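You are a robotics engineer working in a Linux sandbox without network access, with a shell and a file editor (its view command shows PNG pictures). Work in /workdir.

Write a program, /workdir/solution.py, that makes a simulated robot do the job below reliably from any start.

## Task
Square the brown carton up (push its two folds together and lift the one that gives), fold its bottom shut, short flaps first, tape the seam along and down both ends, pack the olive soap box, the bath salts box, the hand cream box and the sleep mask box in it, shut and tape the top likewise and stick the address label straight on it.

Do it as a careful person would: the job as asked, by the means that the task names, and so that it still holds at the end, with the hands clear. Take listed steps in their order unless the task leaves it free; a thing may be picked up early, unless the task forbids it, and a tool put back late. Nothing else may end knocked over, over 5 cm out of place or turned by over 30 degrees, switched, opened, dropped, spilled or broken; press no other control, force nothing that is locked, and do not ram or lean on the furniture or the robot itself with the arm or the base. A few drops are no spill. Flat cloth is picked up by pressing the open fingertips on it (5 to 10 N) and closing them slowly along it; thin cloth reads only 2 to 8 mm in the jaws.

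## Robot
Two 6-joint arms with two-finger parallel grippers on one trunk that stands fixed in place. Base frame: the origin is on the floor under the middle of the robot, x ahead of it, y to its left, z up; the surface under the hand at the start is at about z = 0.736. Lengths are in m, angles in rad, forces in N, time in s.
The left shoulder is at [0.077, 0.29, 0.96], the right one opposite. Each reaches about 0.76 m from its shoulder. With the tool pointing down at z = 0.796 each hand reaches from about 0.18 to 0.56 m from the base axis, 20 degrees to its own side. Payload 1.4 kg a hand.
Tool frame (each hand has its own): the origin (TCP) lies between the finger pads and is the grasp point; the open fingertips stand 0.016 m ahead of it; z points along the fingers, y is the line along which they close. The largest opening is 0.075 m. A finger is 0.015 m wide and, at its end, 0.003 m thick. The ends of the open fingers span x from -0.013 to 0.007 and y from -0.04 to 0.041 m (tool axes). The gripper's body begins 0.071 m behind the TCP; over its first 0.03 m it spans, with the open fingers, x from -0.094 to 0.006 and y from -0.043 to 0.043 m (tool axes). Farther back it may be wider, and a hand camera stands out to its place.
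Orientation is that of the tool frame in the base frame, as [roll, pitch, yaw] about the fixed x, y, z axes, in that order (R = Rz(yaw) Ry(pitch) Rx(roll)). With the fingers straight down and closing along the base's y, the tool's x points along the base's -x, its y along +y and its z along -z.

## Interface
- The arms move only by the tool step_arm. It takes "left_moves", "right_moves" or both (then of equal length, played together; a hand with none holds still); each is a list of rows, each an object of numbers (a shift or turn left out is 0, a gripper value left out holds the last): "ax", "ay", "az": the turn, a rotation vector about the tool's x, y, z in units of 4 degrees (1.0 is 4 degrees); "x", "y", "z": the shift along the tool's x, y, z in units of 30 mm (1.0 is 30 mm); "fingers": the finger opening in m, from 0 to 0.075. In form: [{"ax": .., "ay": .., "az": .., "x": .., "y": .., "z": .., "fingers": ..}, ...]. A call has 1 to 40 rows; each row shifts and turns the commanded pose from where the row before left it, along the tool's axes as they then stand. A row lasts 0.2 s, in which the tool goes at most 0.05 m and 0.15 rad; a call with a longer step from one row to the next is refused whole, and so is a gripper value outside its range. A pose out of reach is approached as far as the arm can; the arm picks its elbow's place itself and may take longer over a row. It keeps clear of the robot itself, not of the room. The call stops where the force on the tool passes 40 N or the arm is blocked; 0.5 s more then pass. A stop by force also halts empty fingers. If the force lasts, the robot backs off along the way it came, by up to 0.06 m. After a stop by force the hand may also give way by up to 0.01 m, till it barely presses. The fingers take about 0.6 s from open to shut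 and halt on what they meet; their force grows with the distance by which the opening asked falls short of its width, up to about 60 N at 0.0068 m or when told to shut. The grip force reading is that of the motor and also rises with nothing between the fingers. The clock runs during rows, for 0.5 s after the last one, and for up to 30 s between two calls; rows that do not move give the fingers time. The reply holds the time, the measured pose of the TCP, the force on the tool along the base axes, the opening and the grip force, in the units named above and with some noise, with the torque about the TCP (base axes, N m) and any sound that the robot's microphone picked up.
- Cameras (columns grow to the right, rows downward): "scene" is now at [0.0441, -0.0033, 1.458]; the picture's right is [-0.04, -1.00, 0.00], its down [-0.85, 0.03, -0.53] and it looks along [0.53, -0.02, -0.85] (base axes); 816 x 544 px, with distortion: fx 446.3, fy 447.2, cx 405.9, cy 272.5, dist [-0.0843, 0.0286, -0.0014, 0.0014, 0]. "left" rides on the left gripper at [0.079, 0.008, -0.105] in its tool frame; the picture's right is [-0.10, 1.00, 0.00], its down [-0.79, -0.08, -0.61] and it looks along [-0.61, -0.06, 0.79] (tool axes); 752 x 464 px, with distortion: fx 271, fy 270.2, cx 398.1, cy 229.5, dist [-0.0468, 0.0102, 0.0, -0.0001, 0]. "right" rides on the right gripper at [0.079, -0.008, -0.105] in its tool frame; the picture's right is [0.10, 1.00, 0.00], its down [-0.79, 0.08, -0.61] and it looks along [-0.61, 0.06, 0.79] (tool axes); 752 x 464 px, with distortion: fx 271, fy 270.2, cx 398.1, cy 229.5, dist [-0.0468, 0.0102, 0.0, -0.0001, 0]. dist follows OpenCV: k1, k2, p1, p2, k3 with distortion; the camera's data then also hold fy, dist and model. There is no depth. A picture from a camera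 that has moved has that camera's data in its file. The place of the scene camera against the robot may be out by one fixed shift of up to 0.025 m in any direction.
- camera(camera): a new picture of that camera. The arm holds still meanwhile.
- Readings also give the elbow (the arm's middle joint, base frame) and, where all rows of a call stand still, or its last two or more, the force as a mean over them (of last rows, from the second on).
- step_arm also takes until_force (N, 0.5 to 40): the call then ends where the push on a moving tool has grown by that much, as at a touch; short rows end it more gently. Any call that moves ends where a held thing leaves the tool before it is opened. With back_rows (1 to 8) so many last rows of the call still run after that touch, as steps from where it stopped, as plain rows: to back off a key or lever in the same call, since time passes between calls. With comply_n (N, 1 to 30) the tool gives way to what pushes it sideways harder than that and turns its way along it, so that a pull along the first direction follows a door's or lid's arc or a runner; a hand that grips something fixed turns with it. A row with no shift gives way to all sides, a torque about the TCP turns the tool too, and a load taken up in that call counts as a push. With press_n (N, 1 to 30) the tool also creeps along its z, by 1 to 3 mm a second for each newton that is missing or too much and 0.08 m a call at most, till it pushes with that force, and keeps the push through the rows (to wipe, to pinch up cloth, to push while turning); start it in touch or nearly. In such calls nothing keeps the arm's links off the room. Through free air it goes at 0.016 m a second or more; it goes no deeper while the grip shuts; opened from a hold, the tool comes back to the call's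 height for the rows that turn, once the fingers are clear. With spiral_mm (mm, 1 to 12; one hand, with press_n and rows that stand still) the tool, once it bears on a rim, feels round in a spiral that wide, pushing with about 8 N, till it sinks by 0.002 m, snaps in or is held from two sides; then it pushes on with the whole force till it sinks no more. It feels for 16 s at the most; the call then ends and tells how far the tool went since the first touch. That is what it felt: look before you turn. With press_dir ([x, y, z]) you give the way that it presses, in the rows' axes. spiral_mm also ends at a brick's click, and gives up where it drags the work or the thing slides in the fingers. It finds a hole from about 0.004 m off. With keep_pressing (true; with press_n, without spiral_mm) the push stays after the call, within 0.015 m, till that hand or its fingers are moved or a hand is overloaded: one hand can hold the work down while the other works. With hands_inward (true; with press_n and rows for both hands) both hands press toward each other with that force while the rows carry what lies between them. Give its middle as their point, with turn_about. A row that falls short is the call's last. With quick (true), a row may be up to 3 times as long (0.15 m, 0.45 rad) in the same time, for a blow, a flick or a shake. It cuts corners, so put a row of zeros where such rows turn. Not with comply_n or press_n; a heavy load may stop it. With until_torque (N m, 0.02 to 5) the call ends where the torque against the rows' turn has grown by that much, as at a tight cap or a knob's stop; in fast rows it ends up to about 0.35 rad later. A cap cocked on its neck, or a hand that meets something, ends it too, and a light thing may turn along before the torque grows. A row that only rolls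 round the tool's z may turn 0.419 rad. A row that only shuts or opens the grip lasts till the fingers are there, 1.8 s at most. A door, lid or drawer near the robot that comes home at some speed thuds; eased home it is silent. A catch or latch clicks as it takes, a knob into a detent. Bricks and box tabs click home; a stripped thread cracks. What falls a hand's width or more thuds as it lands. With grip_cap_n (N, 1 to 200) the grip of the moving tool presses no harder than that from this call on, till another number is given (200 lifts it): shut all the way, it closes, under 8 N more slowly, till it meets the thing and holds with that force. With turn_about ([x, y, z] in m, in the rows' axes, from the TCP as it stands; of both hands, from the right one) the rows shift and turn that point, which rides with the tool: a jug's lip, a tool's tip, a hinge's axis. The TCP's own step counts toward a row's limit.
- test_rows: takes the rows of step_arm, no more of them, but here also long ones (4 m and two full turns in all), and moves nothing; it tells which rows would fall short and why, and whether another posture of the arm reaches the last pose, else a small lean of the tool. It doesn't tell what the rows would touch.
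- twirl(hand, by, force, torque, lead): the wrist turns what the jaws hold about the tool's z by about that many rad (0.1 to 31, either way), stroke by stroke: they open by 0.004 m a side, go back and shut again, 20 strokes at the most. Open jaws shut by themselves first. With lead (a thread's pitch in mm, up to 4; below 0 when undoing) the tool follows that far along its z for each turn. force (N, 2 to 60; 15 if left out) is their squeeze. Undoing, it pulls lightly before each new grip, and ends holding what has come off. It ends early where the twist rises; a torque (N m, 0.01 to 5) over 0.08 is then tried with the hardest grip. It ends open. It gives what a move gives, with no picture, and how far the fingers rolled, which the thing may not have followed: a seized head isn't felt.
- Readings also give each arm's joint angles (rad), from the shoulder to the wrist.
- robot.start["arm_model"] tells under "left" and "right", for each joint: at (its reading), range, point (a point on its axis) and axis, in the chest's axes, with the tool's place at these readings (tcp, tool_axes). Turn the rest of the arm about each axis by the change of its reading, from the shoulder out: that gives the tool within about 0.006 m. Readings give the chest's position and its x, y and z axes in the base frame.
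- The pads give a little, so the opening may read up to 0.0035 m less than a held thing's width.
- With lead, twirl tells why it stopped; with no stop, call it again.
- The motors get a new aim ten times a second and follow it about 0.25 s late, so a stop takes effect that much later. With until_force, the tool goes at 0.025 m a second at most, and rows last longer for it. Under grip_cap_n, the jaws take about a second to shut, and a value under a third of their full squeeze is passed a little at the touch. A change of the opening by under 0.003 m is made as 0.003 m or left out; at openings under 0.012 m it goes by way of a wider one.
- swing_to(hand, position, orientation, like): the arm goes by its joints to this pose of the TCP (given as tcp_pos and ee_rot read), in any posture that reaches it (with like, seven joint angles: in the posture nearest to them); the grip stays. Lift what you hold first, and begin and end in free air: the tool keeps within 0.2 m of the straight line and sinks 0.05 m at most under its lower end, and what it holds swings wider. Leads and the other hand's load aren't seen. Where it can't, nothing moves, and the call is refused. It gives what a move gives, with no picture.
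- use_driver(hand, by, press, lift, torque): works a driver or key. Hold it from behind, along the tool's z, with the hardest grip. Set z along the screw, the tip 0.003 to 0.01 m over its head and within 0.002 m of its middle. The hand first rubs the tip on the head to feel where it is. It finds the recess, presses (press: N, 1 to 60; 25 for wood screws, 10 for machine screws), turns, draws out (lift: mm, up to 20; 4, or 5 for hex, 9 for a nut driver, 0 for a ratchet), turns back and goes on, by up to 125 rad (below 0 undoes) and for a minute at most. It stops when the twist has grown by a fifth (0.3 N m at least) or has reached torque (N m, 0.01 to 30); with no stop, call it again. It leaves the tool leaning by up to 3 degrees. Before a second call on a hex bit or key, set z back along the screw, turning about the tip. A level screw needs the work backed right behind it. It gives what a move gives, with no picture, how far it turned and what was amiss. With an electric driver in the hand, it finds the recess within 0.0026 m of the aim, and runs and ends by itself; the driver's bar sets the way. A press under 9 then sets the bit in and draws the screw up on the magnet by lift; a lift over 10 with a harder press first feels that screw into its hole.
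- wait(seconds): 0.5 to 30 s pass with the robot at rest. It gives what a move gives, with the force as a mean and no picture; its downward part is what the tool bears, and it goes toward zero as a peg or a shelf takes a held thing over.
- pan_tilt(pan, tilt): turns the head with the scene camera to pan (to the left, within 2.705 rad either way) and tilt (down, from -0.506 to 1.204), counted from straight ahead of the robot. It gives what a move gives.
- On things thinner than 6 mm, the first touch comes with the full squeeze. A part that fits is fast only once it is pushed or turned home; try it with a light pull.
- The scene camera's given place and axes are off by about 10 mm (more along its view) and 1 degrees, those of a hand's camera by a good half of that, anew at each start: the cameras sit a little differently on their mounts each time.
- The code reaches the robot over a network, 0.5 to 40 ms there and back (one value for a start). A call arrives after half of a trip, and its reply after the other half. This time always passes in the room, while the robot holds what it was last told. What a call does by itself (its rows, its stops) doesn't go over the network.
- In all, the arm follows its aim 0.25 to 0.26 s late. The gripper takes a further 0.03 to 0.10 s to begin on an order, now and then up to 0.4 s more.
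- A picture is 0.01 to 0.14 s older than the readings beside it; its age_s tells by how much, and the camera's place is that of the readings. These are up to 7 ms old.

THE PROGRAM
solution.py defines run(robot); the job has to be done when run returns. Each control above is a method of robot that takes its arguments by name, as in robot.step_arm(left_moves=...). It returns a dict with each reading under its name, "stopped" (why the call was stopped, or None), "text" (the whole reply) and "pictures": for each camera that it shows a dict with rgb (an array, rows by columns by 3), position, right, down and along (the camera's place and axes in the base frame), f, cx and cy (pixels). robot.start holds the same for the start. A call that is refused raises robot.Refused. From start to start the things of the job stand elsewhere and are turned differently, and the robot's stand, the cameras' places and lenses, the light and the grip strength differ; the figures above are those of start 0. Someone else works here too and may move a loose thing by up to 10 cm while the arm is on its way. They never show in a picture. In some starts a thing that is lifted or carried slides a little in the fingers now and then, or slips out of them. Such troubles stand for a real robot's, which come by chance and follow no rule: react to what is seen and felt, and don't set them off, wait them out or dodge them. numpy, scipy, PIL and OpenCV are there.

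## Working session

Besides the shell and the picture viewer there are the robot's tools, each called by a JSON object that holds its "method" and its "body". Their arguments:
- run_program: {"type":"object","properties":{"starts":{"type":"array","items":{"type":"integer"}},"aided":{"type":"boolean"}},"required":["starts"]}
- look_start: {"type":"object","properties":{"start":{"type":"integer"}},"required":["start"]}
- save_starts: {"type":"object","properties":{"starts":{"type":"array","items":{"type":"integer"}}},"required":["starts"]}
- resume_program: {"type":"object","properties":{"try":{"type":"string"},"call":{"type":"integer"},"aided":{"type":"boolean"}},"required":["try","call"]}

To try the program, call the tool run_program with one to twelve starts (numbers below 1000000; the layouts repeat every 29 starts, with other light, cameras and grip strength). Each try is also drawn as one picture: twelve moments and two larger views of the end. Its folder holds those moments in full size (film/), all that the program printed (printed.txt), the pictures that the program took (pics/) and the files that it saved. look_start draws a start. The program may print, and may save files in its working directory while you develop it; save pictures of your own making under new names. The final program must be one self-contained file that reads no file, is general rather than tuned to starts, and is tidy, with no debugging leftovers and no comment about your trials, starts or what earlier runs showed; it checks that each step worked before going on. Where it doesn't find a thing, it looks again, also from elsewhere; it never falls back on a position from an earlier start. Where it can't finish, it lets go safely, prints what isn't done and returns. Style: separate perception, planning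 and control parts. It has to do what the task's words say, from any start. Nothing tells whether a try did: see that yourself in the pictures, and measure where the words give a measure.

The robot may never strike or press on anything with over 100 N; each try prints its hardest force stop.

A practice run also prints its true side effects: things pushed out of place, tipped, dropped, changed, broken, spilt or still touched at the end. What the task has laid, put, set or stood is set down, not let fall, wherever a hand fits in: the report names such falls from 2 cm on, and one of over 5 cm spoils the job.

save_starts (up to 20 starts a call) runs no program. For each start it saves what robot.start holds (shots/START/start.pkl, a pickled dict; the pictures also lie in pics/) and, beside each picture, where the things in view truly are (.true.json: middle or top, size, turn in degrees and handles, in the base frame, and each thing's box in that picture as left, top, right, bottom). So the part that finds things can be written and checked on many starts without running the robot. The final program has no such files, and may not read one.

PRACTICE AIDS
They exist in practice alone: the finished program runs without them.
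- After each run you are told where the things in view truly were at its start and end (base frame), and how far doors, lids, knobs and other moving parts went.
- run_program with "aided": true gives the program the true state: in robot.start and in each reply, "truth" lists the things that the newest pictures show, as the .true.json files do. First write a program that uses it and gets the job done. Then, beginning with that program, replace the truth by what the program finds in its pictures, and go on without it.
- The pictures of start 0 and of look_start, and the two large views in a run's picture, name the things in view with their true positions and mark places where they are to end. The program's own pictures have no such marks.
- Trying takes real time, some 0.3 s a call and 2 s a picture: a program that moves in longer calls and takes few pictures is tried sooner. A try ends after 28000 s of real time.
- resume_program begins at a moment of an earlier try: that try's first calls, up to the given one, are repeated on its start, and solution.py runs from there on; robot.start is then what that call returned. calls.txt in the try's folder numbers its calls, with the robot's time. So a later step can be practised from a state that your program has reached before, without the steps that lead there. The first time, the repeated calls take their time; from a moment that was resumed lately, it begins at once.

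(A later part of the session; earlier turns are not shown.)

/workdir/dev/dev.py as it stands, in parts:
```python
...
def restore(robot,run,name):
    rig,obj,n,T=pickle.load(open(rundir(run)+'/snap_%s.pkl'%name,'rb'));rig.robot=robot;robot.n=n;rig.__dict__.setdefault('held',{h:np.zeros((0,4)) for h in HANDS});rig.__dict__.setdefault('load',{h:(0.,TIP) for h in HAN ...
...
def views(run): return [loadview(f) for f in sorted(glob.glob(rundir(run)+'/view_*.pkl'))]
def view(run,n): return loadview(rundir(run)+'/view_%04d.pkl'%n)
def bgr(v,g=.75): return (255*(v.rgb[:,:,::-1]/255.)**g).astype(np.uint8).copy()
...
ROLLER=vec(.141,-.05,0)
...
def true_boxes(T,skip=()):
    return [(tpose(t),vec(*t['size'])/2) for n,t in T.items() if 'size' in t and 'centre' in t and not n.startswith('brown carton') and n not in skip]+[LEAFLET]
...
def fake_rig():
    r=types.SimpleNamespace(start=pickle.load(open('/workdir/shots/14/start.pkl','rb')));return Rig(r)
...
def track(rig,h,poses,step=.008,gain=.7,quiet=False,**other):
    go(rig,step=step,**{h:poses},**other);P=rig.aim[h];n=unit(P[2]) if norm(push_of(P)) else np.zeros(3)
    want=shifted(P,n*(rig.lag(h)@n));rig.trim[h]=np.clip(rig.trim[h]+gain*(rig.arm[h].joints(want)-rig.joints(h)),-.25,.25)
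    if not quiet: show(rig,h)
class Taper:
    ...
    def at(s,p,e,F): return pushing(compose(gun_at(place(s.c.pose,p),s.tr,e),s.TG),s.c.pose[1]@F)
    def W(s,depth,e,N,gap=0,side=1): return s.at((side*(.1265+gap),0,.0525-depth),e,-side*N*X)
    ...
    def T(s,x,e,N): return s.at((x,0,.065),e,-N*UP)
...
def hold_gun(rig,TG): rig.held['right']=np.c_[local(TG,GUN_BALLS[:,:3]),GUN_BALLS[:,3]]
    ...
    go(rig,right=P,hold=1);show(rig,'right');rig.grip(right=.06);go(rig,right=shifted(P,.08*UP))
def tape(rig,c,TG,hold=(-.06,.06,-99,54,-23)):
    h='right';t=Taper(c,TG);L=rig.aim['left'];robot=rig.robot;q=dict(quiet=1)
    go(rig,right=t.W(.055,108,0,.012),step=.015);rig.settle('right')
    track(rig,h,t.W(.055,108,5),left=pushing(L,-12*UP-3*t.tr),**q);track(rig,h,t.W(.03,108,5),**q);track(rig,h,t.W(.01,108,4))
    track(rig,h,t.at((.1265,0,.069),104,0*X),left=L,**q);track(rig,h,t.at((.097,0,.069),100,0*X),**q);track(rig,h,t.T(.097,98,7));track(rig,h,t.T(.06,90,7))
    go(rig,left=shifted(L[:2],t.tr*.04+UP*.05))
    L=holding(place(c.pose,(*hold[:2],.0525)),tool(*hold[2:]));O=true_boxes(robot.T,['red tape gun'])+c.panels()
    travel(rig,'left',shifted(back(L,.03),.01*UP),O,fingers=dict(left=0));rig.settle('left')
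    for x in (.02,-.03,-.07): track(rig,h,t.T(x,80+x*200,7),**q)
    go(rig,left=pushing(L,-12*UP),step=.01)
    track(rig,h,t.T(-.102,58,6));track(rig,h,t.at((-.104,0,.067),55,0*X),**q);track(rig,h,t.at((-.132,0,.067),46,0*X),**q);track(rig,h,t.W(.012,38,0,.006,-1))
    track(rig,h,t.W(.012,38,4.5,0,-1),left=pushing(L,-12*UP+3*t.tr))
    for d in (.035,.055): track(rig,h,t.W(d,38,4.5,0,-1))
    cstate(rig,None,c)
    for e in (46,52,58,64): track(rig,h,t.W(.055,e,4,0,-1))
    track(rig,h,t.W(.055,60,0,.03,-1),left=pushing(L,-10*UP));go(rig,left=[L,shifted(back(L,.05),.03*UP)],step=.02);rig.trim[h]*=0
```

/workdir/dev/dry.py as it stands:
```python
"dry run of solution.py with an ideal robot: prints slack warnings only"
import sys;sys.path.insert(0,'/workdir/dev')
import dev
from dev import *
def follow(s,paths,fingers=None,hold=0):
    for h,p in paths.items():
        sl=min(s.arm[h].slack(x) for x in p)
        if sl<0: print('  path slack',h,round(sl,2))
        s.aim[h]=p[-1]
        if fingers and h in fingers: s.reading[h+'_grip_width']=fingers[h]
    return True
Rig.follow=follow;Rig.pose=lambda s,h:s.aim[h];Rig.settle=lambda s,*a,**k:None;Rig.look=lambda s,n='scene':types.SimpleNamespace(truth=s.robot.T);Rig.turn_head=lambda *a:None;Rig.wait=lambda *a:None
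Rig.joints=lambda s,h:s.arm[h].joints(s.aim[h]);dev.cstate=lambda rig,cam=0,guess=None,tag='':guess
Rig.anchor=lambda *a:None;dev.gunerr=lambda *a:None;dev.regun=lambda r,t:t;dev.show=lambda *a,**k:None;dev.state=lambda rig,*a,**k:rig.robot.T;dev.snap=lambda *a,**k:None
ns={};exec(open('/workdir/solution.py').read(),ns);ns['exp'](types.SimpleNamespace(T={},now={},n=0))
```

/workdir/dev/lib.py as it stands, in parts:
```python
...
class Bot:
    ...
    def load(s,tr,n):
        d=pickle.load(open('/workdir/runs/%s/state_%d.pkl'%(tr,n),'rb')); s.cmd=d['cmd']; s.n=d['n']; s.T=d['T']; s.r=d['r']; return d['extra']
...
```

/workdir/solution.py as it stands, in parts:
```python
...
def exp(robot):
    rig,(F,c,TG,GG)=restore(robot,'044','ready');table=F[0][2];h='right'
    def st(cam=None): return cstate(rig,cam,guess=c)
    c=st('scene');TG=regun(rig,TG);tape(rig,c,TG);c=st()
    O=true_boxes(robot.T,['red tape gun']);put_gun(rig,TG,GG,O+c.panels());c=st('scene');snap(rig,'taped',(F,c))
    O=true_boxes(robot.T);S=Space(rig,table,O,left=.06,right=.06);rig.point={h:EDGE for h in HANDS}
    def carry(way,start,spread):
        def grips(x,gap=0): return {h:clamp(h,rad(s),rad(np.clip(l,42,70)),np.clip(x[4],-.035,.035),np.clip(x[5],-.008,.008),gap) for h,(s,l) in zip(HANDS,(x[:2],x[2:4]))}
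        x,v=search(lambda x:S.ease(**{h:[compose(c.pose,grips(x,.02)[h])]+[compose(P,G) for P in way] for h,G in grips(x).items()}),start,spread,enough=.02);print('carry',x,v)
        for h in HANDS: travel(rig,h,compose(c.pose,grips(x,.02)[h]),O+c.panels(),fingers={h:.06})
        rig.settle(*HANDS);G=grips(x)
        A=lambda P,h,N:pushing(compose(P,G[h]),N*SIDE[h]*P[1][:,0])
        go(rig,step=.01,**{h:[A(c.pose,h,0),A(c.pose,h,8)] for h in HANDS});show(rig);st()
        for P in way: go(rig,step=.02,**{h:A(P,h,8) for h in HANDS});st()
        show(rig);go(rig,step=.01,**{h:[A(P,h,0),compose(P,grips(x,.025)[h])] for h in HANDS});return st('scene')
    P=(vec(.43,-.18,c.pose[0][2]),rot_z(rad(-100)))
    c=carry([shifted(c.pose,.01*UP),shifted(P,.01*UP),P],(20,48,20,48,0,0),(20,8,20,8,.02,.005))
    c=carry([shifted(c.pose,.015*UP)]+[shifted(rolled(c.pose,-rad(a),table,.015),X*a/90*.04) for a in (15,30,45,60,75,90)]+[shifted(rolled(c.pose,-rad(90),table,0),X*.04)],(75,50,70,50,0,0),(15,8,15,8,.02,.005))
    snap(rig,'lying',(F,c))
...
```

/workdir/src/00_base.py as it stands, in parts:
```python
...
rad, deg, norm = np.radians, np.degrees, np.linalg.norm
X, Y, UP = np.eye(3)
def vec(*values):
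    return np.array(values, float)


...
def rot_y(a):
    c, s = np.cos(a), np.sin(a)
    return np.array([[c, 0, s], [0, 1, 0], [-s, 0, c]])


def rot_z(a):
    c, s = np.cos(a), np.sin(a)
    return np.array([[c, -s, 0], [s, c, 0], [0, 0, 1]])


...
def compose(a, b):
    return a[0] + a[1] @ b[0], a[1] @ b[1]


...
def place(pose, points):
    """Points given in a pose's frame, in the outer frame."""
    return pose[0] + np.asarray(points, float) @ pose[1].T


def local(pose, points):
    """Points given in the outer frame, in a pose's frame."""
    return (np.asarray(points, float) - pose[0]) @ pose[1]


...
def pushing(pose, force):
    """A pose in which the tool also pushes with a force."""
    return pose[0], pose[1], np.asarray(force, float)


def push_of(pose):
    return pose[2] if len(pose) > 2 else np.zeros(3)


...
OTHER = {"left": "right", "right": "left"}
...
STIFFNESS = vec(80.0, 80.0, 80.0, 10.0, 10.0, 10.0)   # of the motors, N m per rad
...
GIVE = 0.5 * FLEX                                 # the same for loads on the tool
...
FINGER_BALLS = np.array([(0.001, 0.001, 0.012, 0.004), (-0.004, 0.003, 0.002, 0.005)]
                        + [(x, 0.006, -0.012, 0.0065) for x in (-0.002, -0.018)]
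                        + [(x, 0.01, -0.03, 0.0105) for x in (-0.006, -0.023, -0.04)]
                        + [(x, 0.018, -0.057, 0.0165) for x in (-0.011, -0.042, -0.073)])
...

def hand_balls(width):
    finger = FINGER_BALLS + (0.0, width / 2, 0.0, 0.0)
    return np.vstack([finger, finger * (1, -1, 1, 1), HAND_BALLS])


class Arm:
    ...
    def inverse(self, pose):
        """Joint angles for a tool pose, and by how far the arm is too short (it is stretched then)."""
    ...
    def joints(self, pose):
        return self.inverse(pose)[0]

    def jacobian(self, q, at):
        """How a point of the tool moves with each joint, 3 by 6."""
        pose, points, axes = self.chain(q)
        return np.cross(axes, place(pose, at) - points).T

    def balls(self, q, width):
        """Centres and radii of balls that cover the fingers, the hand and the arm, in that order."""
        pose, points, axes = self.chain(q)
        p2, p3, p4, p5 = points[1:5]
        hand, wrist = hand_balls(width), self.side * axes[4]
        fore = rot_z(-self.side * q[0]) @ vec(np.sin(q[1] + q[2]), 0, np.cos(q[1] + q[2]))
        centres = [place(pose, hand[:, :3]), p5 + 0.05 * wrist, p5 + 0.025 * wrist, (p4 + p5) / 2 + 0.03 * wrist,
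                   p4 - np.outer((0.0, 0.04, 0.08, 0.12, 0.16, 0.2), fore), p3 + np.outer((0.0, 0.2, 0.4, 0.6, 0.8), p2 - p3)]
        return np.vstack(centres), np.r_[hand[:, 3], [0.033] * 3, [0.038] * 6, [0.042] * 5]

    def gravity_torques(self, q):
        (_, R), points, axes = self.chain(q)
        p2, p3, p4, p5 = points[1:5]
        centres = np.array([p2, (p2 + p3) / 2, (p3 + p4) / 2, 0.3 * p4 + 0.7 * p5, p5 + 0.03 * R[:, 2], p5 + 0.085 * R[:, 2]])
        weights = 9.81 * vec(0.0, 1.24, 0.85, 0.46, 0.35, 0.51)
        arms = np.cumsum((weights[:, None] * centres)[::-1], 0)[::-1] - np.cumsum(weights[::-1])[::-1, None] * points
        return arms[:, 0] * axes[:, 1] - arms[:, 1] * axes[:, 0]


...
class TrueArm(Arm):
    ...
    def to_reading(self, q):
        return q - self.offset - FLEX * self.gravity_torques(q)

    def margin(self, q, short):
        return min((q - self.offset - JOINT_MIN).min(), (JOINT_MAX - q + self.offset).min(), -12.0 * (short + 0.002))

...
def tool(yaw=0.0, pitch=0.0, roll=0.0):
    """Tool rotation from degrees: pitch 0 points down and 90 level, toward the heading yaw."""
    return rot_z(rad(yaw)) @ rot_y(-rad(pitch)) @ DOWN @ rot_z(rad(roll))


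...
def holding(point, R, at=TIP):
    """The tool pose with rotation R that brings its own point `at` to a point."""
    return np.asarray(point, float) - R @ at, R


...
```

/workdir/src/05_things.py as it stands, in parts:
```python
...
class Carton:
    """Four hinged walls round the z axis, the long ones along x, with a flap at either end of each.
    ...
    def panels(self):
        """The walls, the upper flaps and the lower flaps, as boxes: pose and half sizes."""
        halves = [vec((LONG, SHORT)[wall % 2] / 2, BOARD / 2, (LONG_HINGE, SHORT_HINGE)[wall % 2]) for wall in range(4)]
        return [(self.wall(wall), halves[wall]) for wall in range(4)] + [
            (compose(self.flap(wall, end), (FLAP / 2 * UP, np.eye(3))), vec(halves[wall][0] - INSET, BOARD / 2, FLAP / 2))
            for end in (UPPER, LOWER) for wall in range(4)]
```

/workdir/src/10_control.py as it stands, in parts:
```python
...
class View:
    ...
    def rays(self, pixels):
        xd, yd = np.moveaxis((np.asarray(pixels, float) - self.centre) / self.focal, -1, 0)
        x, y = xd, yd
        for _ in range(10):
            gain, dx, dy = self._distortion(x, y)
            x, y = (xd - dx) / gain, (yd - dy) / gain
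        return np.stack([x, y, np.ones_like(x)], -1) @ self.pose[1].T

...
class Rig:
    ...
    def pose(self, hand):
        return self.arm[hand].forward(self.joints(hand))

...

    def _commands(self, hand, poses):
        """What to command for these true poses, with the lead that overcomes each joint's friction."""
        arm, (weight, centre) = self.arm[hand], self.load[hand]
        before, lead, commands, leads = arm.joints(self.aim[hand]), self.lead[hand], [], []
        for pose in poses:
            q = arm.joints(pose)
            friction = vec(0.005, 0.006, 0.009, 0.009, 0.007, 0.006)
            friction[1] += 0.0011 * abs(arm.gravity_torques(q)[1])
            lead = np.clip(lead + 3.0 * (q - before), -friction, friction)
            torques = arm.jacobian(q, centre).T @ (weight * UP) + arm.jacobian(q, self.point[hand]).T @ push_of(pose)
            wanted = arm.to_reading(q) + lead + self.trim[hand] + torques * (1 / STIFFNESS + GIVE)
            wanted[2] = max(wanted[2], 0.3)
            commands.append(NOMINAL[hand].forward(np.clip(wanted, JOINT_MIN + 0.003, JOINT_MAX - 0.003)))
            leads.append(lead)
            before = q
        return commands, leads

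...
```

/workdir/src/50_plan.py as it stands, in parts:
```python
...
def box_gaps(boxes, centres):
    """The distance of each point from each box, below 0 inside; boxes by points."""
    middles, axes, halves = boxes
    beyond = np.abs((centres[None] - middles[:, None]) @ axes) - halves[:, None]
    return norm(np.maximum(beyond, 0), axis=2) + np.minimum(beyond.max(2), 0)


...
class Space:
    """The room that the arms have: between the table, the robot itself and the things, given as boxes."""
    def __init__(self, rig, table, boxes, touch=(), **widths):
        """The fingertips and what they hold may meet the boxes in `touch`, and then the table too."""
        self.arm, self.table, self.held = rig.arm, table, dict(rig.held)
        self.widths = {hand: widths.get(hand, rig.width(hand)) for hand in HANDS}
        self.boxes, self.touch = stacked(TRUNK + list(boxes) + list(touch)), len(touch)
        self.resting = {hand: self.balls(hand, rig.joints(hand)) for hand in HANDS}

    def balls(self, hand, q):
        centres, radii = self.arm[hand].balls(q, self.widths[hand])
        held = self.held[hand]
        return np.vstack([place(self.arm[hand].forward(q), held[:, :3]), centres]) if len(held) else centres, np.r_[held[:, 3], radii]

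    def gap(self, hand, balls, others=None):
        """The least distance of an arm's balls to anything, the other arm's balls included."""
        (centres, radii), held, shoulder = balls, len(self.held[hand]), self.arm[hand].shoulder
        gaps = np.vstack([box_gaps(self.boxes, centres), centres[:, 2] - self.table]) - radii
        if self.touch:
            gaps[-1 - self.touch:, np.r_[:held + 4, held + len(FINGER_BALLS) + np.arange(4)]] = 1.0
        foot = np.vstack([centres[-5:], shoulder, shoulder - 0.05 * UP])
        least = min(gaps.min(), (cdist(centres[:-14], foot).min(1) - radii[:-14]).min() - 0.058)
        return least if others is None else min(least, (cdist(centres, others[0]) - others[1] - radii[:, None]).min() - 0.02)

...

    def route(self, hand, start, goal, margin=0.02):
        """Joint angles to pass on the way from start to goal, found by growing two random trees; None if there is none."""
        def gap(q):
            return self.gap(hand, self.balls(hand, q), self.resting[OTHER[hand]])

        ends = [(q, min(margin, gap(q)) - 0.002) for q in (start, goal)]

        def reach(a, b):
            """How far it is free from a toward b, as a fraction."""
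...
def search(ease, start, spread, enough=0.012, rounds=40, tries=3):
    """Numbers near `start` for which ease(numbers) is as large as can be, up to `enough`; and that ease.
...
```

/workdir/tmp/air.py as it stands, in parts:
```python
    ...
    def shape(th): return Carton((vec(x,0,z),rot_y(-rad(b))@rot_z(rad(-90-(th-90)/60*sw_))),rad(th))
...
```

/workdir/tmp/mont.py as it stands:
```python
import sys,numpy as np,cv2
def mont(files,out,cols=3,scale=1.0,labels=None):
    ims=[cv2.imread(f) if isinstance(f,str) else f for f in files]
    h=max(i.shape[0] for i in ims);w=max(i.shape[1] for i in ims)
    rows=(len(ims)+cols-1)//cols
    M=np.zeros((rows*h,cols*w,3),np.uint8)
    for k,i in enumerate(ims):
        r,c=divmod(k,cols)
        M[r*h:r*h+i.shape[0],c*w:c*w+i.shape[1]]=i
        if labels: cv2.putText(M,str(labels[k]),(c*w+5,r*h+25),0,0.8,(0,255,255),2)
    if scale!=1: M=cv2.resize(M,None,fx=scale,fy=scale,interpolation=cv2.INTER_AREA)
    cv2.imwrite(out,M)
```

View /workdir/tmp/m0.png

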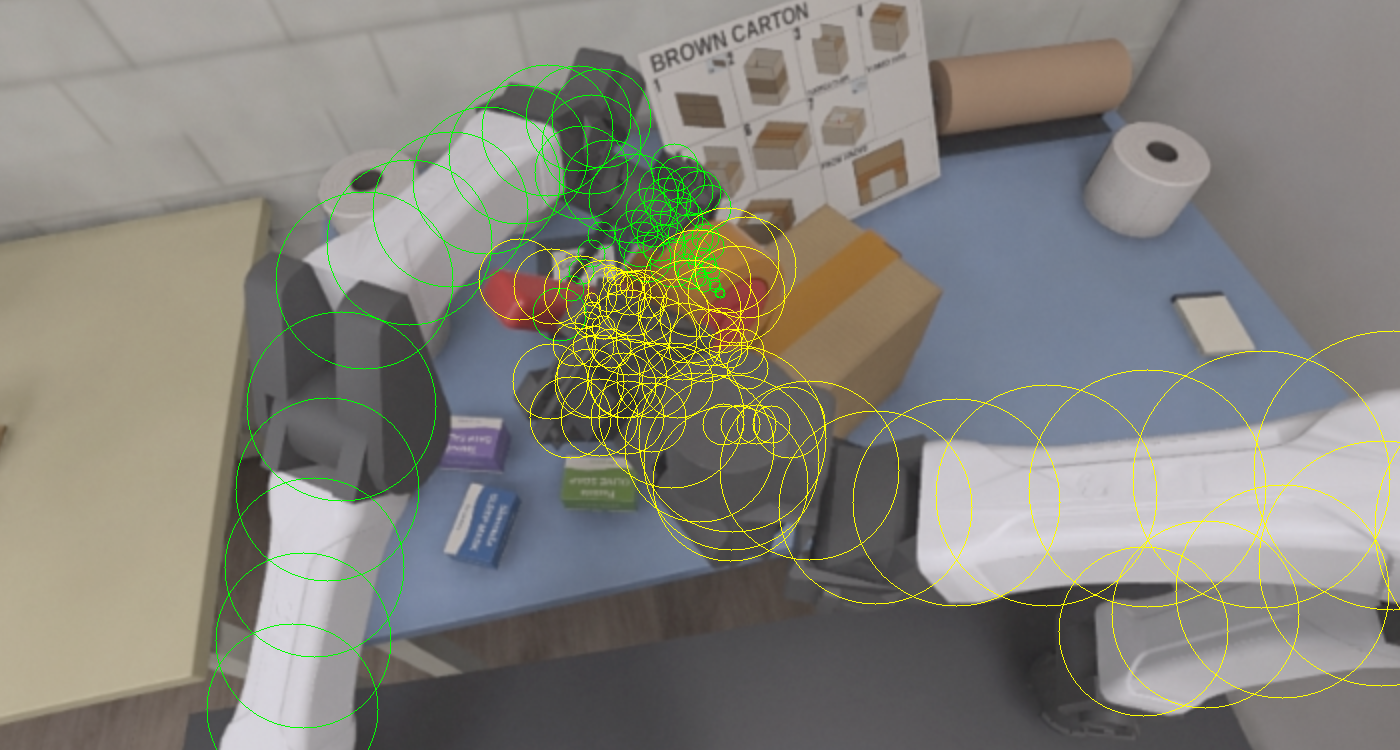

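```bash
cd /workdir && cat > tmp/ov.py <<'E'
import sys;sys.path.insert(0,'/workdir/dev')
from dev import *
rig,_=restore(types.SimpleNamespace(T={}),'044','ready')
ims=[]
for r,k in (('048',-1),('047',-2),('044',0),('029',0)):
    v=[v for v in views(r) if v.name=='scene'][k];im=bgr(v);m=np.zeros(im.shape[:2],np.uint8)
    D=v.rays(np.stack(np.meshgrid(np.arange(816),np.arange(544)),-1));D/=norm(D,axis=2,keepdims=True)
    for h in HANDS:
        C,R=rig.arm[h].balls(v.joints[h],v.widths[h]);C=C-v.pose[0];d=norm(C,axis=1)
        m|=((D@(C/d[:,None]).T)>np.sqrt(1-(R/d)**2)).any(2)
    cv2.drawContours(im,cv2.findContours(m,cv2.RETR_LIST,cv2.CHAIN_APPROX_NONE)[0],-1,(0,255,0),1);ims.append(im)
mont(ims,'/workdir/tmp/m0.png',2,1,list(range(4)))
E
python3 tmp/ov.py
```

```text
(no output)
```

View /workdir/tmp/m0.png

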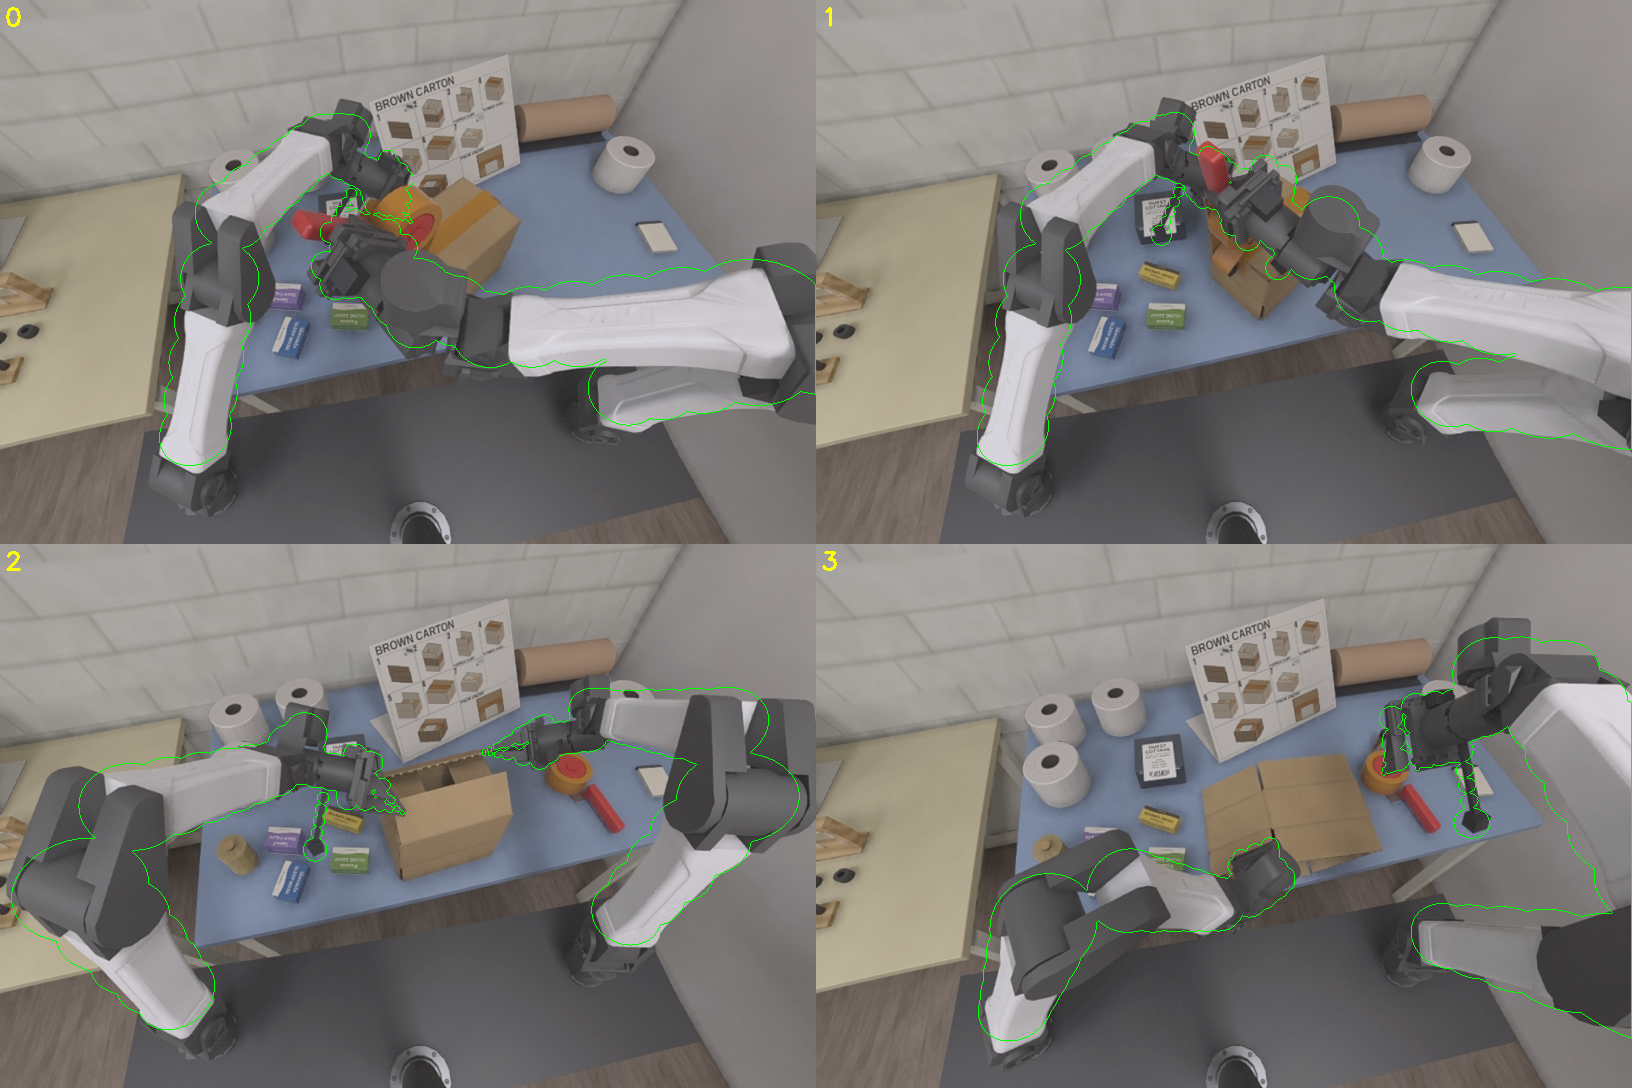

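```bash
cd /workdir && python3 - <<'E'
s=open('src/00_base.py').read()
a=s.index("        fore = rot_z(-self.side * q[0]) @ vec(np.sin");b=s.index("    def gravity_torques")
s=s[:a]+"""        forearm = (p3, rot_z(-self.side * q[0]) @ rot_y(q[1] + q[2] - np.pi / 2))
        centres = [place(pose, hand[:, :3]), p5 + 0.055 * wrist, p5 + 0.025 * wrist, (p4 + p5) / 2 + 0.03 * wrist,
                   place(forearm, FOREARM_BALLS[:, :3]), p3 + np.outer((0.2, 0.4, 0.6, 0.8), p2 - p3)]
        return np.vstack(centres), np.r_[hand[:, 3], 0.037, 0.033, 0.033, FOREARM_BALLS[:, 3], [0.042] * 4]

"""+s[b:]
s=s.replace("""

def hand_balls""","""FOREARM_BALLS = np.array([(x, 0.0, 0.06, 0.038) for x in (0.245, 0.205, 0.165)]
                         + [(0.125, 0.0, 0.053, 0.04), (0.085, 0.0, 0.046, 0.046), (0.04, 0.0, 0.04, 0.055), (0.0, 0.0, 0.0, 0.05)])


def hand_balls""",1)
open('src/00_base.py','w').write(s)
s=open('src/10_control.py').read()
s=s.replace('''    def _commands(self, hand, poses):
        """What to command for these true poses, with the lead that overcomes each joint's friction."""
        arm, (weight, centre) = self.arm[hand], self.load[hand]
''','''    def strain(self, hand, q, force):
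        """How far the commands must lie beyond these joint angles to carry the hand's load and push with a force."""
        arm, (weight, centre) = self.arm[hand], self.load[hand]
        return (arm.jacobian(q, centre).T @ (weight * UP) + arm.jacobian(q, self.point[hand]).T @ force) * (1 / STIFFNESS + GIVE)

    def _commands(self, hand, poses):
        """What to command for these true poses, with the lead that overcomes each joint's friction."""
        arm = self.arm[hand]
''').replace('''            torques = arm.jacobian(q, centre).T @ (weight * UP) + arm.jacobian(q, self.point[hand]).T @ push_of(pose)
            wanted = arm.to_reading(q) + lead + self.trim[hand] + torques * (1 / STIFFNESS + GIVE)
''','''            wanted = arm.to_reading(q) + lead + self.trim[hand] + self.strain(hand, q, push_of(pose))
''')
open('src/10_control.py','w').write(s)
s=open('src/50_plan.py').read()
a=s.index("    def gap(self, hand, balls");b=s.index("    def route(")
s=s[:a]+'''    def gap(self, hand, balls):
        """The least distance of an arm's balls to the things, the table, the trunk and its own upper arm."""
        (centres, radii), held, shoulder = balls, len(self.held[hand]), self.arm[hand].shoulder
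        gaps = np.vstack([box_gaps(self.boxes, centres), centres[:, 2] - self.table]) - radii
        if self.touch:
            gaps[-1 - self.touch:, np.r_[:held + 4, held + len(FINGER_BALLS) + np.arange(4)]] = 1.0
        foot = np.vstack([centres[-5:], shoulder, shoulder - 0.05 * UP])
        return min(gaps.min(), (cdist(centres[:-14], foot).min(1) - radii[:-14]).min() - 0.058)

    @staticmethod
    def between(a, b):
        """By how much two arms' balls are farther apart than the robot's guard demands."""
        return (cdist(a[0], b[0]) - b[1] - a[1][:, None]).min() - 0.018

    def ease(self, alone=False, **ways):
        """How far the worst of these poses is from a collision or an arm's limits, in m; below 0 it fails.

        The poses of two hands go in pairs. A hand that is not named stays where it is, or with `alone` gives way."""
        ways = {hand: way if isinstance(way, list) else [way] for hand, way in ways.items()}
        joints = {hand: [self.arm[hand].inverse(pose) for pose in way] for hand, way in ways.items()}
        least = 0.1 * min(self.arm[hand].margin(*solution) for hand in ways for solution in joints[hand])
        if least < -0.03:
            return least
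        balls = {hand: [self.balls(hand, q) for q, _ in joints[hand]] for hand in ways}
        gaps = [self.gap(hand, one) for hand in ways for one in balls[hand]]
        if len(ways) > 1:
            commanded = [[self.arm[hand].balls(q + self.strain(hand, q, push_of(pose)), self.widths[hand]) if len(pose) > 2 else one
                          for pose, (q, _), one in zip(ways[hand], joints[hand], balls[hand])] for hand in ways]
            for a, b in (balls.values(), commanded):
                gaps += [self.between(a[min(k, len(a) - 1)], b[min(k, len(b) - 1)]) for k in range(max(len(a), len(b)))]
        elif not alone:
            gaps += [self.between(one, self.resting[OTHER[hand]]) for hand in ways for one in balls[hand]]
        return min(least, min(gaps) if min(gaps) > 0 else 0.03 * np.tanh(min(gaps) / 0.03))

'''+s[b:]
s=s.replace("return self.gap(hand, self.balls(hand, q), self.resting[OTHER[hand]])","balls = self.balls(hand, q)\n            return min(self.gap(hand, balls), self.between(balls, self.resting[OTHER[hand]]))")
s=s.replace("self.arm, self.table, self.held = rig.arm, table, dict(rig.held)","self.arm, self.strain, self.table, self.held = rig.arm, rig.strain, table, dict(rig.held)")
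open('src/50_plan.py','w').write(s)
E
cat > tmp/w3.py <<'E'
import sys;sys.path.insert(0,'/workdir/dev')
from dev import *
rig=fake_rig()
z=(.872,.7935)[int(sys.argv[1])]
for tilt in (0,20,-20):
  TG=(vec(-.06,-.018,-.003),rot_y(-rad(tilt))@np.diag([1.,-1,-1]));hold_gun(rig,TG);rig.load['right']=(4.3,local(TG,(.026,0,-.01)));rig.point['right']=local(TG,ROLLER)
  s='%.2f tilt %d:'%(z,tilt)
  for cx,cy in [(.4,-.15),(.46,-.15),(.52,-.15),(.4,-.27),(.46,-.27),(.52,-.27)]:
    def ease(x):
        c=Carton((vec(cx,cy,z),rot_z(rad(x[5]))));t=Taper(c,TG);S=Space(rig,.741,[],[(c.pose,vec(.114,.084,.0525))],left=0,right=.022)
        L=pushing(holding(place(c.pose,(np.clip(x[0],-.09,.08),np.clip(x[1],-.06,.065),.0525)),tool(x[2],np.clip(x[3],0,62),x[4])),-12*UP+3*t.tr)
        Rs=[t.T(-.102,62,6),t.at((-.132,0,.067),55,0*X),t.W(.012,40,0,.006,-1),t.W(.05,40,4,0,-1),t.W(.05,60,0,0.02,-1)]
        return min(S.ease(left=L,right=Rs),S.ease(True,right=[t.W(.05,108,0,.012),t.at((.1265,0,.069),104,0*X)]))
    x,v=search(ease,(-.03,.05,-85,50,-20,-55),(.04,.02,20,15,40,15),enough=.03,rounds=22,tries=1)
    s+='\n   %s %s %.3f'%((cx,cy),np.round(x*(100,100,1,1,1,1)).astype(int),v)
  print(s)
E
time (python3 tmp/w3.py 0 > tmp/o0 & python3 tmp/w3.py 1 > tmp/o1; wait); paste tmp/o0 tmp/o1
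```

```text
0.87 tilt 0:	0.79 tilt 0:
   (0.4, -0.15) [ -1   7 -92  55   2 -17] 0.005	   (0.4, -0.15) [ -7   6 -85  64 -21 -62] -0.001
   (0.46, -0.15) [ -6   6 -85  42 -64 -40] 0.022	   (0.46, -0.15) [-10   7 -96  73 -21 -54] 0.017
   (0.52, -0.15) [ -8   7 -93  70 -22 -40] 0.020	   (0.52, -0.15) [ -8  10 -83  53 -38 -51] 0.018
   (0.4, -0.27) [  -9    7 -108   70  -29  -61] 0.018	   (0.4, -0.27) [-12   8 -99  64 -27 -69] 0.009
   (0.46, -0.27) [ -7   9 -95  68 -20 -52] 0.018	   (0.46, -0.27) [ -9   8 -90  65 -48 -64] 0.008
   (0.52, -0.27) [-11   7 -81  84 -15 -46] 0.017	   (0.52, -0.27) [-10   7 -76  70 -49 -59] 0.009
0.87 tilt 20:	0.79 tilt 20:
   (0.4, -0.15) [-13   8 -93  64 -26 -64] -0.003	   (0.4, -0.15) [ -12    7 -100   74  -50  -67] -0.002
   (0.46, -0.15) [ -12    8 -100   73  -13  -52] 0.018	   (0.46, -0.15) [  -8    8 -100   76  -21  -55] 0.019
   (0.52, -0.15) [ -13    7  -90   97 -164  -55] 0.005	   (0.52, -0.15) [ -9   7 -98  78 -30 -49] 0.019
   (0.4, -0.27) [-10   8 -98  81 -25 -64] 0.016	   (0.4, -0.27) [ -10    8 -110   65  -36  -65] 0.017
   (0.46, -0.27) [ -9   6 -98  66 -22 -59] 0.016	   (0.46, -0.27) [ -7   8 -93  56 -26 -53] 0.020
   (0.52, -0.27) [-10   7 -81  79 -60 -65] -0.005	   (0.52, -0.27) [ -9   9 -85  66 -40 -58] 0.013
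0.87 tilt -20:	0.79 tilt -20:
   (0.4, -0.15) [ -3   5 -83  45 -17 -43] -0.007	   (0.4, -0.15) [ -5   6 -77  45 -17 -61] -0.040
   (0.46, -0.15) [-11   6 -84  61 -24 -55] 0.004	   (0.46, -0.15) [ -6   4 -86  59 -39 -65] -0.026
   (0.52, -0.15) [ -9   7 -81  61 -41 -50] 0.006	   (0.52, -0.15) [ -8   6 -91  87  -9 -63] -0.016
   (0.4, -0.27) [ -5   5 -89  65 -12 -66] -0.016	   (0.4, -0.27) [ -4   5 -86  56 -46 -79] -0.050
   (0.46, -0.27) [ -5   5 -77  78 -36 -53] 0.003	   (0.46, -0.27) [ -5   6 -70  58   4 -81] -0.032
   (0.52, -0.27) [-11   8 -82  73 -40 -59] 0.001	   (0.52, -0.27) [ -8   5 -69  54 -28 -73] -0.028
real	0m25.475s
user	0m47.840s
sys	0m0.096s
```

```bash
cd /workdir && python3 - <<'E'
s=open('dev/dev.py').read()
s=s.replace("def tape(rig,c,TG,hold=(-.06,.06,-99,54,-23)):\n    h='right';t=Taper(c,TG);L=rig.aim['left'];robot=rig.robot;q=dict(quiet=1)\n","""def tape(rig,c,TG):
    h='right';t=Taper(c,TG);L=rig.aim['left'];robot=rig.robot;q=dict(quiet=1)
    S=Space(rig,.741,true_boxes(robot.T,['red tape gun']),[(c.pose,vec(.114,.084,.0525))],left=0)
    HL=lambda x:holding(place(c.pose,(np.clip(x[0],-.09,.08),np.clip(x[1],-.06,.065),.0525)),tool(x[2],np.clip(x[3],0,62),x[4]))
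    Rs=[t.T(-.102,62,6),t.at((-.132,0,.067),55,0*X),t.W(.012,40,0,.006,-1),t.W(.05,40,4,0,-1),t.W(.05,60,0,0.02,-1)]
    hold,v=search(lambda x:S.ease(left=pushing(HL(x),-12*UP+3*t.tr),right=Rs),(-.06,.06,-90,55,-25),(.03,.01,15,10,30),enough=.03,rounds=20,tries=2);print('hold',hold,v)
""").replace("L=holding(place(c.pose,(*hold[:2],.0525)),tool(*hold[2:]));","L=HL(hold);").replace("t.T(-.102,58,6));track(rig,h,t.at((-.104,0,.067),55,0*X),**q);track(rig,h,t.at((-.132,0,.067),46,0*X),**q);track(rig,h,t.W(.012,38,0","t.T(-.102,62,6));track(rig,h,t.at((-.104,0,.067),62,0*X),**q);track(rig,h,t.at((-.132,0,.067),55,0*X),**q);track(rig,h,t.W(.012,40,0").replace(",38,4.5",",40,4.5")
open('dev/dev.py','w').write(s)
s=open('solution.py').read()
s=s.replace("np.clip(l,42,70)","np.clip(l,10,70)").replace("x,v=search(lambda x:S.ease(**{h:[compose(c.pose,grips(x,.02)[h])]+[compose(P,G) for P in way] for h,G in grips(x).items()}),start,spread,enough=.02)","S0=Space(rig,table,O,c.panels(),left=.06,right=.06)\n        x,v=search(lambda x:min(S0.ease(**{h:compose(c.pose,G) for h,G in grips(x,.015).items()})-.012,S.ease(**{h:[compose(P,G) for P in way] for h,G in grips(x).items()})),start,spread,enough=.012)").replace("(20,48,20,48,0,0)","(20,40,20,20,0,0)")
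open('solution.py','w').write(s)
s=open('dev/dry.py').read()
open('dev/dry.py','w').write(s)
s=open('solution.py').read()
s=s.replace("for h in HANDS});return st('scene')","for h in HANDS});c.pose=P;return st('scene')")
open('solution.py','w').write(s)
E
python3 dev/dry.py
```

```text
hold [ -0.0915   0.0715 -92.5956  64.1047 -63.6635] 0.011220602669525768
carry [77.6705 41.5111 67.8897 -0.0797  0.0183  0.0081] 0.0028749660210382368
carry [58.0366 55.6923 76.0838 45.9845 -0.0307 -0.0081] 0.007514236630115734
```

{"method": "resume_program", "body": {"try": "044_start14", "call": 234, "aided": true}}

```text
start 14: the program ran to its end; ended at 568 s after 64 calls; force stops 0; side effects: none; picture: runs/049_start14/film.png
truly, at the start (base frame, m): brown carton middle [0.415, -0.135, 0.743], turned -92.0 degrees; olive soap box middle [0.365, 0.076, 0.757], turned 79.0 degrees; brown carton inside top [0.371, -0.133, 0.824], turned -92.0 degrees; bath salts box middle [0.437, 0.221, 0.763], turned 77.0 degrees; hand cream box middle [0.474, 0.082, 0.757], turned 60.0 degrees; sleep mask box middle [0.337, 0.208, 0.755], turned 159.0 degrees; address label middle [0.608, 0.067, 0.816], turned -90.0 degrees; brown carton left bottom flap middle [0.329, -0.101, 0.749], turned to 0.0 degrees (shut 90.0, open 0.0); brown carton front bottom flap middle [0.324, -0.131, 0.743], turned to 0.0 degrees (shut 90.0, open 0.0); brown carton left wall middle [0.416, -0.104, 0.749], turned to 2.0 degrees (shut 90.0, open 0.0); brown carton back bottom flap middle [0.318, -0.291, 0.752], turned to 0.0 degrees (shut 90.0, open 0.0); brown carton back wall middle [0.409, -0.294, 0.752], turned to 178.0 degrees (shut 90.0, open 0.0); brown carton left top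 flap middle [0.504, -0.108, 0.749], turned to 0.0 degrees (shut 90.0, open 0.0); twine spool middle [0.407, 0.32, 0.786], turned -87.0 degrees; brown carton front top flap middle [0.507, -0.138, 0.743], turned to 0.0 degrees (shut 90.0, open 0.0); brown carton back top flap middle [0.5, -0.298, 0.752], turned to 0.0 degrees (shut 90.0, open 0.0)
truly, at the end (base frame, m): brown carton middle [0.353, -0.161, 0.872], turned -94.0 degrees; brown carton inside top [0.434, -0.167, 0.917], turned -94.0 degrees; brown carton right top flap middle [0.426, -0.281, 0.785], turned to 1.5 degrees (shut 90.0, open 0.0); brown carton left top flap middle [0.442, -0.06, 0.785], turned to 1.4 degrees (shut 90.0, open 0.0); brown carton right wall middle [0.426, -0.282, 0.872], turned to 87.6 degrees (shut 90.0, open 0.0); brown carton left wall middle [0.442, -0.059, 0.872], turned to 87.6 degrees (shut 90.0, open 0.0); brown carton left bottom flap middle [0.438, -0.099, 0.919], turned to 89.9 degrees (shut 90.0, open 0.0); brown carton back top flap middle [0.514, -0.18, 0.781], turned to 1.3 degrees (shut 90.0, open 0.0); brown carton back wall middle [0.515, -0.18, 0.872], turned to 92.4 degrees (shut 90.0, open 0.0); label feeder middle [0.634, 0.067, 0.778], turned -90.0 degrees; brown carton back bottom flap middle [0.475, -0.177, 0.923], turned to 90.2 degrees (shut 90.0, open 0.0); brown carton front top flap middle [0.353, -0.161, 0.781], turned to 0.9 degrees (shut 90.0, open 0.0); red tape gun middle [0.485, -0.527, 0.77], turned 24.0 degrees; brown carton front bottom flap middle [0.393, -0.164, 0.923], turned to 90.2 degrees (shut 90.0, open 0.0); leaflet middle [0.801, -0.246, 0.874], turned -68.0 degrees
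truly, parts that move: brown carton left bottom flap turns from 90 (shut) to 0 (open) degrees: 0 at the start, 0 to 90 on the way, 89.9 at the end; brown carton front bottom flap turns from 90 (shut) to 0 (open) degrees: 0 at the start, 0 to 90.3 on the way, 90.2 at the end; brown carton left wall turns from 90 (shut) to 0 (open) degrees: 2 at the start, 2 to 87.6 on the way, 87.6 at the end; brown carton back bottom flap turns from 90 (shut) to 0 (open) degrees: 0 at the start, 0 to 90.3 on the way, 90.2 at the end; brown carton back wall turns from 90 (shut) to 0 (open) degrees: 178 at the start, 92.4 to 178 on the way, 92.4 at the end; brown carton left top flap turns from 90 (shut) to 0 (open) degrees: 0 at the start, -0.1 to 1.4 on the way, 1.4 at the end; brown carton front top flap turns from 90 (shut) to 0 (open) degrees: 0 at the start, 0 to 2.4 on the way, 0.9 at the end; brown carton back top flap turns from 90 (shut) to 0 (open) degrees: 0 at the start, 0 to 1.3 on the way, 1.3 at the end
 0  0] w21.8
  #264 heard: snap
#264  r [ 0.38  -0.027  0.874] lag[13 11  4] a[5 2 5] P[-1  0  0] w21.8
   #265  C[ 0.481 -0.207  0.872] yaw-52 z[-0. -0.  1.] th87.6 bot[90 90 90 90] top[1 ? ? 0]
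#269  r [ 0.438 -0.569  0.745] lag[-4  0 -3] a[0 1 0] P[0 0 2] w21.8
   #272  C[ 0.482 -0.207  0.872] yaw-52 z[-0. -0.  1.] th87.6 bot[90 ? 90 90] top[? ? ? 0]
SNAP taped call 272
carry [80.8832 43.933  58.6943 13.4247  0.0117  0.0081] 0.009692345575812233
#277  l [ 0.419 -0.11   0.883] lag[-2  0  3] a[ 0  0 -1] P[ 4 -5  0] w60.3 | r [ 0.56  -0.284  0.886] lag[-1  5  6] a[1 0 1] P[-4  5  1] w59.9
   #277  C[ 0.48  -0.203  0.873] yaw-51 z[-0.  0.  1.] th87.6 bot[90 ? 90 90] top[1 ? ? 0]
   #278  C[ 0.483 -0.2    0.872] yaw-52 z[-0. -0.  1.] th87.6 bot[90 ? 90 90] top[1 ? ? 0]
   #279  C[ 0.426 -0.174  0.872] yaw-95 z[-0.  0.  1.] th87.6 bot[90 ? 90 90] top[1 ? ? 0]
   #280  C[ 0.427 -0.175  0.872] yaw-96 z[-0.  0.  1.] th87.6 bot[90 ? 90 90] top[1 ? ? 0]
#280  l [ 0.451 -0.071  0.886] lag[-10  -1   5] a[ 0 -1 -1] P[-1 -7  0] w60.3 | r [ 0.427 -0.291  0.889] lag[5 3 9] a[ 0 -2  2] P[ 5  8 -3] w59.9
   #282  C[ 0.428 -0.176  0.872] yaw-96 z[-0. -0.  1.] th87.6 bot[90 90 90 90] top[1 ? ? 0]
carry [73.1992 38.6164 72.4751 48.272   0.0267 -0.0053] 0.004827044339839489
#287  l [ 0.465 -0.069  0.861] lag[-1 -4 -6] a[ 0  0 -1] P[-2 -6  1] w60.3 | r [ 0.442 -0.289  0.866] lag[-1  2 -1] a[0 0 0] P[1 8 0] w59.9
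   #287  C[ 0.427 -0.172  0.872] yaw-96 z[-0. -0.  1.] th87.6 bot[90 90 90 90] top[1 ? ? 0]
   #288  C[ 0.42  -0.17   0.883] yaw-95 z[-0.14  0.02  0.99] th87.6 bot[90 90 90 90] top[1 ? ? 0]
   #289  C[ 0.429 -0.173  0.872] yaw-95 z[-0.  0.  1.] th87.6 bot[90 90 90 90] top[1 ? ? 0]
   #290  C[ 0.429 -0.172  0.872] yaw-95 z[-0.  0.  1.] th87.6 bot[90 90 90 90] top[1 ? ? 0]
   #291  C[ 0.434 -0.172  0.872] yaw-94 z[-0.  0.  1.] th87.6 bot[90 90 90 90] top[1 ? ? 0]
   #292  C[ 0.434 -0.171  0.872] yaw-94 z[-0.  0.  1.] th87.6 bot[90 90 90 90] top[1 ? ? 0]
   #293  C[ 0.434 -0.171  0.872] yaw-94 z[-0.  0.  1.] th87.6 bot[90 90 90 90] top[1 ? ? 0]
   #294  C[ 0.434 -0.169  0.872] yaw-94 z[-0.  0.  1.] th87.6 bot[90 90 90 90] top[1 ? ? 1]
   #295  C[ 0.434 -0.171  0.872] yaw-94 z[-0.  0.  1.] th87.6 bot[90 90 90 90] top[1 ? ? 1]
#295  l [ 0.477 -0.069  0.812] lag[ 3 -8 15] a[-3 -1  0] P[ 0 -8 -1] w60.7 | r [ 0.45  -0.287  0.798] lag[-1  2  1] a[0 0 0] P[1 8 0] w59.9
   #297  C[ 0.434 -0.17   0.872] yaw-94 z[-0.  0.  1.] th87.6 bot[? 90 90 90] top[1 ? ? 1]
SNAP lying call 297
```

```bash
cd /workdir && sed -n '12,28p' runs/049_start14/printed.txt; python3 - <<'E'
import sys;sys.path.insert(0,'/workdir/dev')
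from dev import *
v=view('049',272);ims=[cv2.resize(bgr(v)[150:400,350:650],None,fx=1.75,fy=1.75,interpolation=cv2.INTER_CUBIC)]
f=sorted(glob.glob('/workdir/runs/049_start14/film/*.png'));print([x[-11:] for x in f])
ims+=[cv2.resize(cv2.imread(x)[90:265,210:420],None,fx=2.5,fy=2.5,interpolation=cv2.INTER_CUBIC) for x in f[-4:-2]]
mont(ims,'/workdir/tmp/m0.png',3,1,list(range(6)))
E
```

```text
  #253 heard: rip
#253  r [ 0.398 -0.086  0.938] lag[ 0 -2  1] a[0 0 0] P[ 0  1 -6] w21.8
#256  r [ 0.381 -0.057  0.912] lag[0 2 0] a[0 0 0] P[0 0 0] w21.8
#257  r [ 0.392 -0.098  0.919] lag[  8 -34   6] a[-5 -2 -4] P[-1 -1  0] w21.8
#258  r [ 0.398 -0.106  0.894] lag[ 14 -43   4] a[-4  0 -2] P[0 0 0] w21.8
#259  r [ 0.404 -0.104  0.871] lag[ 20 -40   1] a[-2  0 -1] P[ 1  0 -1] w21.8
   #259  C[ 0.481 -0.206  0.872] yaw-52 z[-0.  0.  1.] th87.6 bot[90 90 90 90] top[1 ? ? 0]
#260  r [ 0.404 -0.098  0.868] lag[ 21 -35  -2] a[0 0 0] P[ 1  0 -1] w21.8
#261  r [ 0.401 -0.098  0.867] lag[ 17 -34  -3] a[0 0 0] P[ 3  0 -3] w21.8
#262  r [ 0.402 -0.099  0.867] lag[ 18 -35  -3] a[0 0 0] P[ 0  0 -1] w21.8
#263  r [ 0.402 -0.093  0.87 ] lag[ 19 -30   0] a[ 1 -1  0] P[-1  0  0] w21.8
  #264 heard: snap
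#264  r [ 0.38  -0.027  0.874] lag[13 11  4] a[5 2 5] P[-1  0  0] w21.8
   #265  C[ 0.481 -0.207  0.872] yaw-52 z[-0. -0.  1.] th87.6 bot[90 90 90 90] top[1 ? ? 0]
#269  r [ 0.438 -0.569  0.745] lag[-4  0 -3] a[0 1 0] P[0 0 2] w21.8
   #272  C[ 0.482 -0.207  0.872] yaw-52 z[-0. -0.  1.] th87.6 bot[90 ? 90 90] top[? ? ? 0]
SNAP taped call 272
['00_464s.png', '01_464s.png', '02_464s.png', '03_464s.png', '04_489s.png', '05_519s.png', '06_519s.png', '07_525s.png', '08_545s.png', '09_566s.png', '10_566s.png', '11_568s.png']
```

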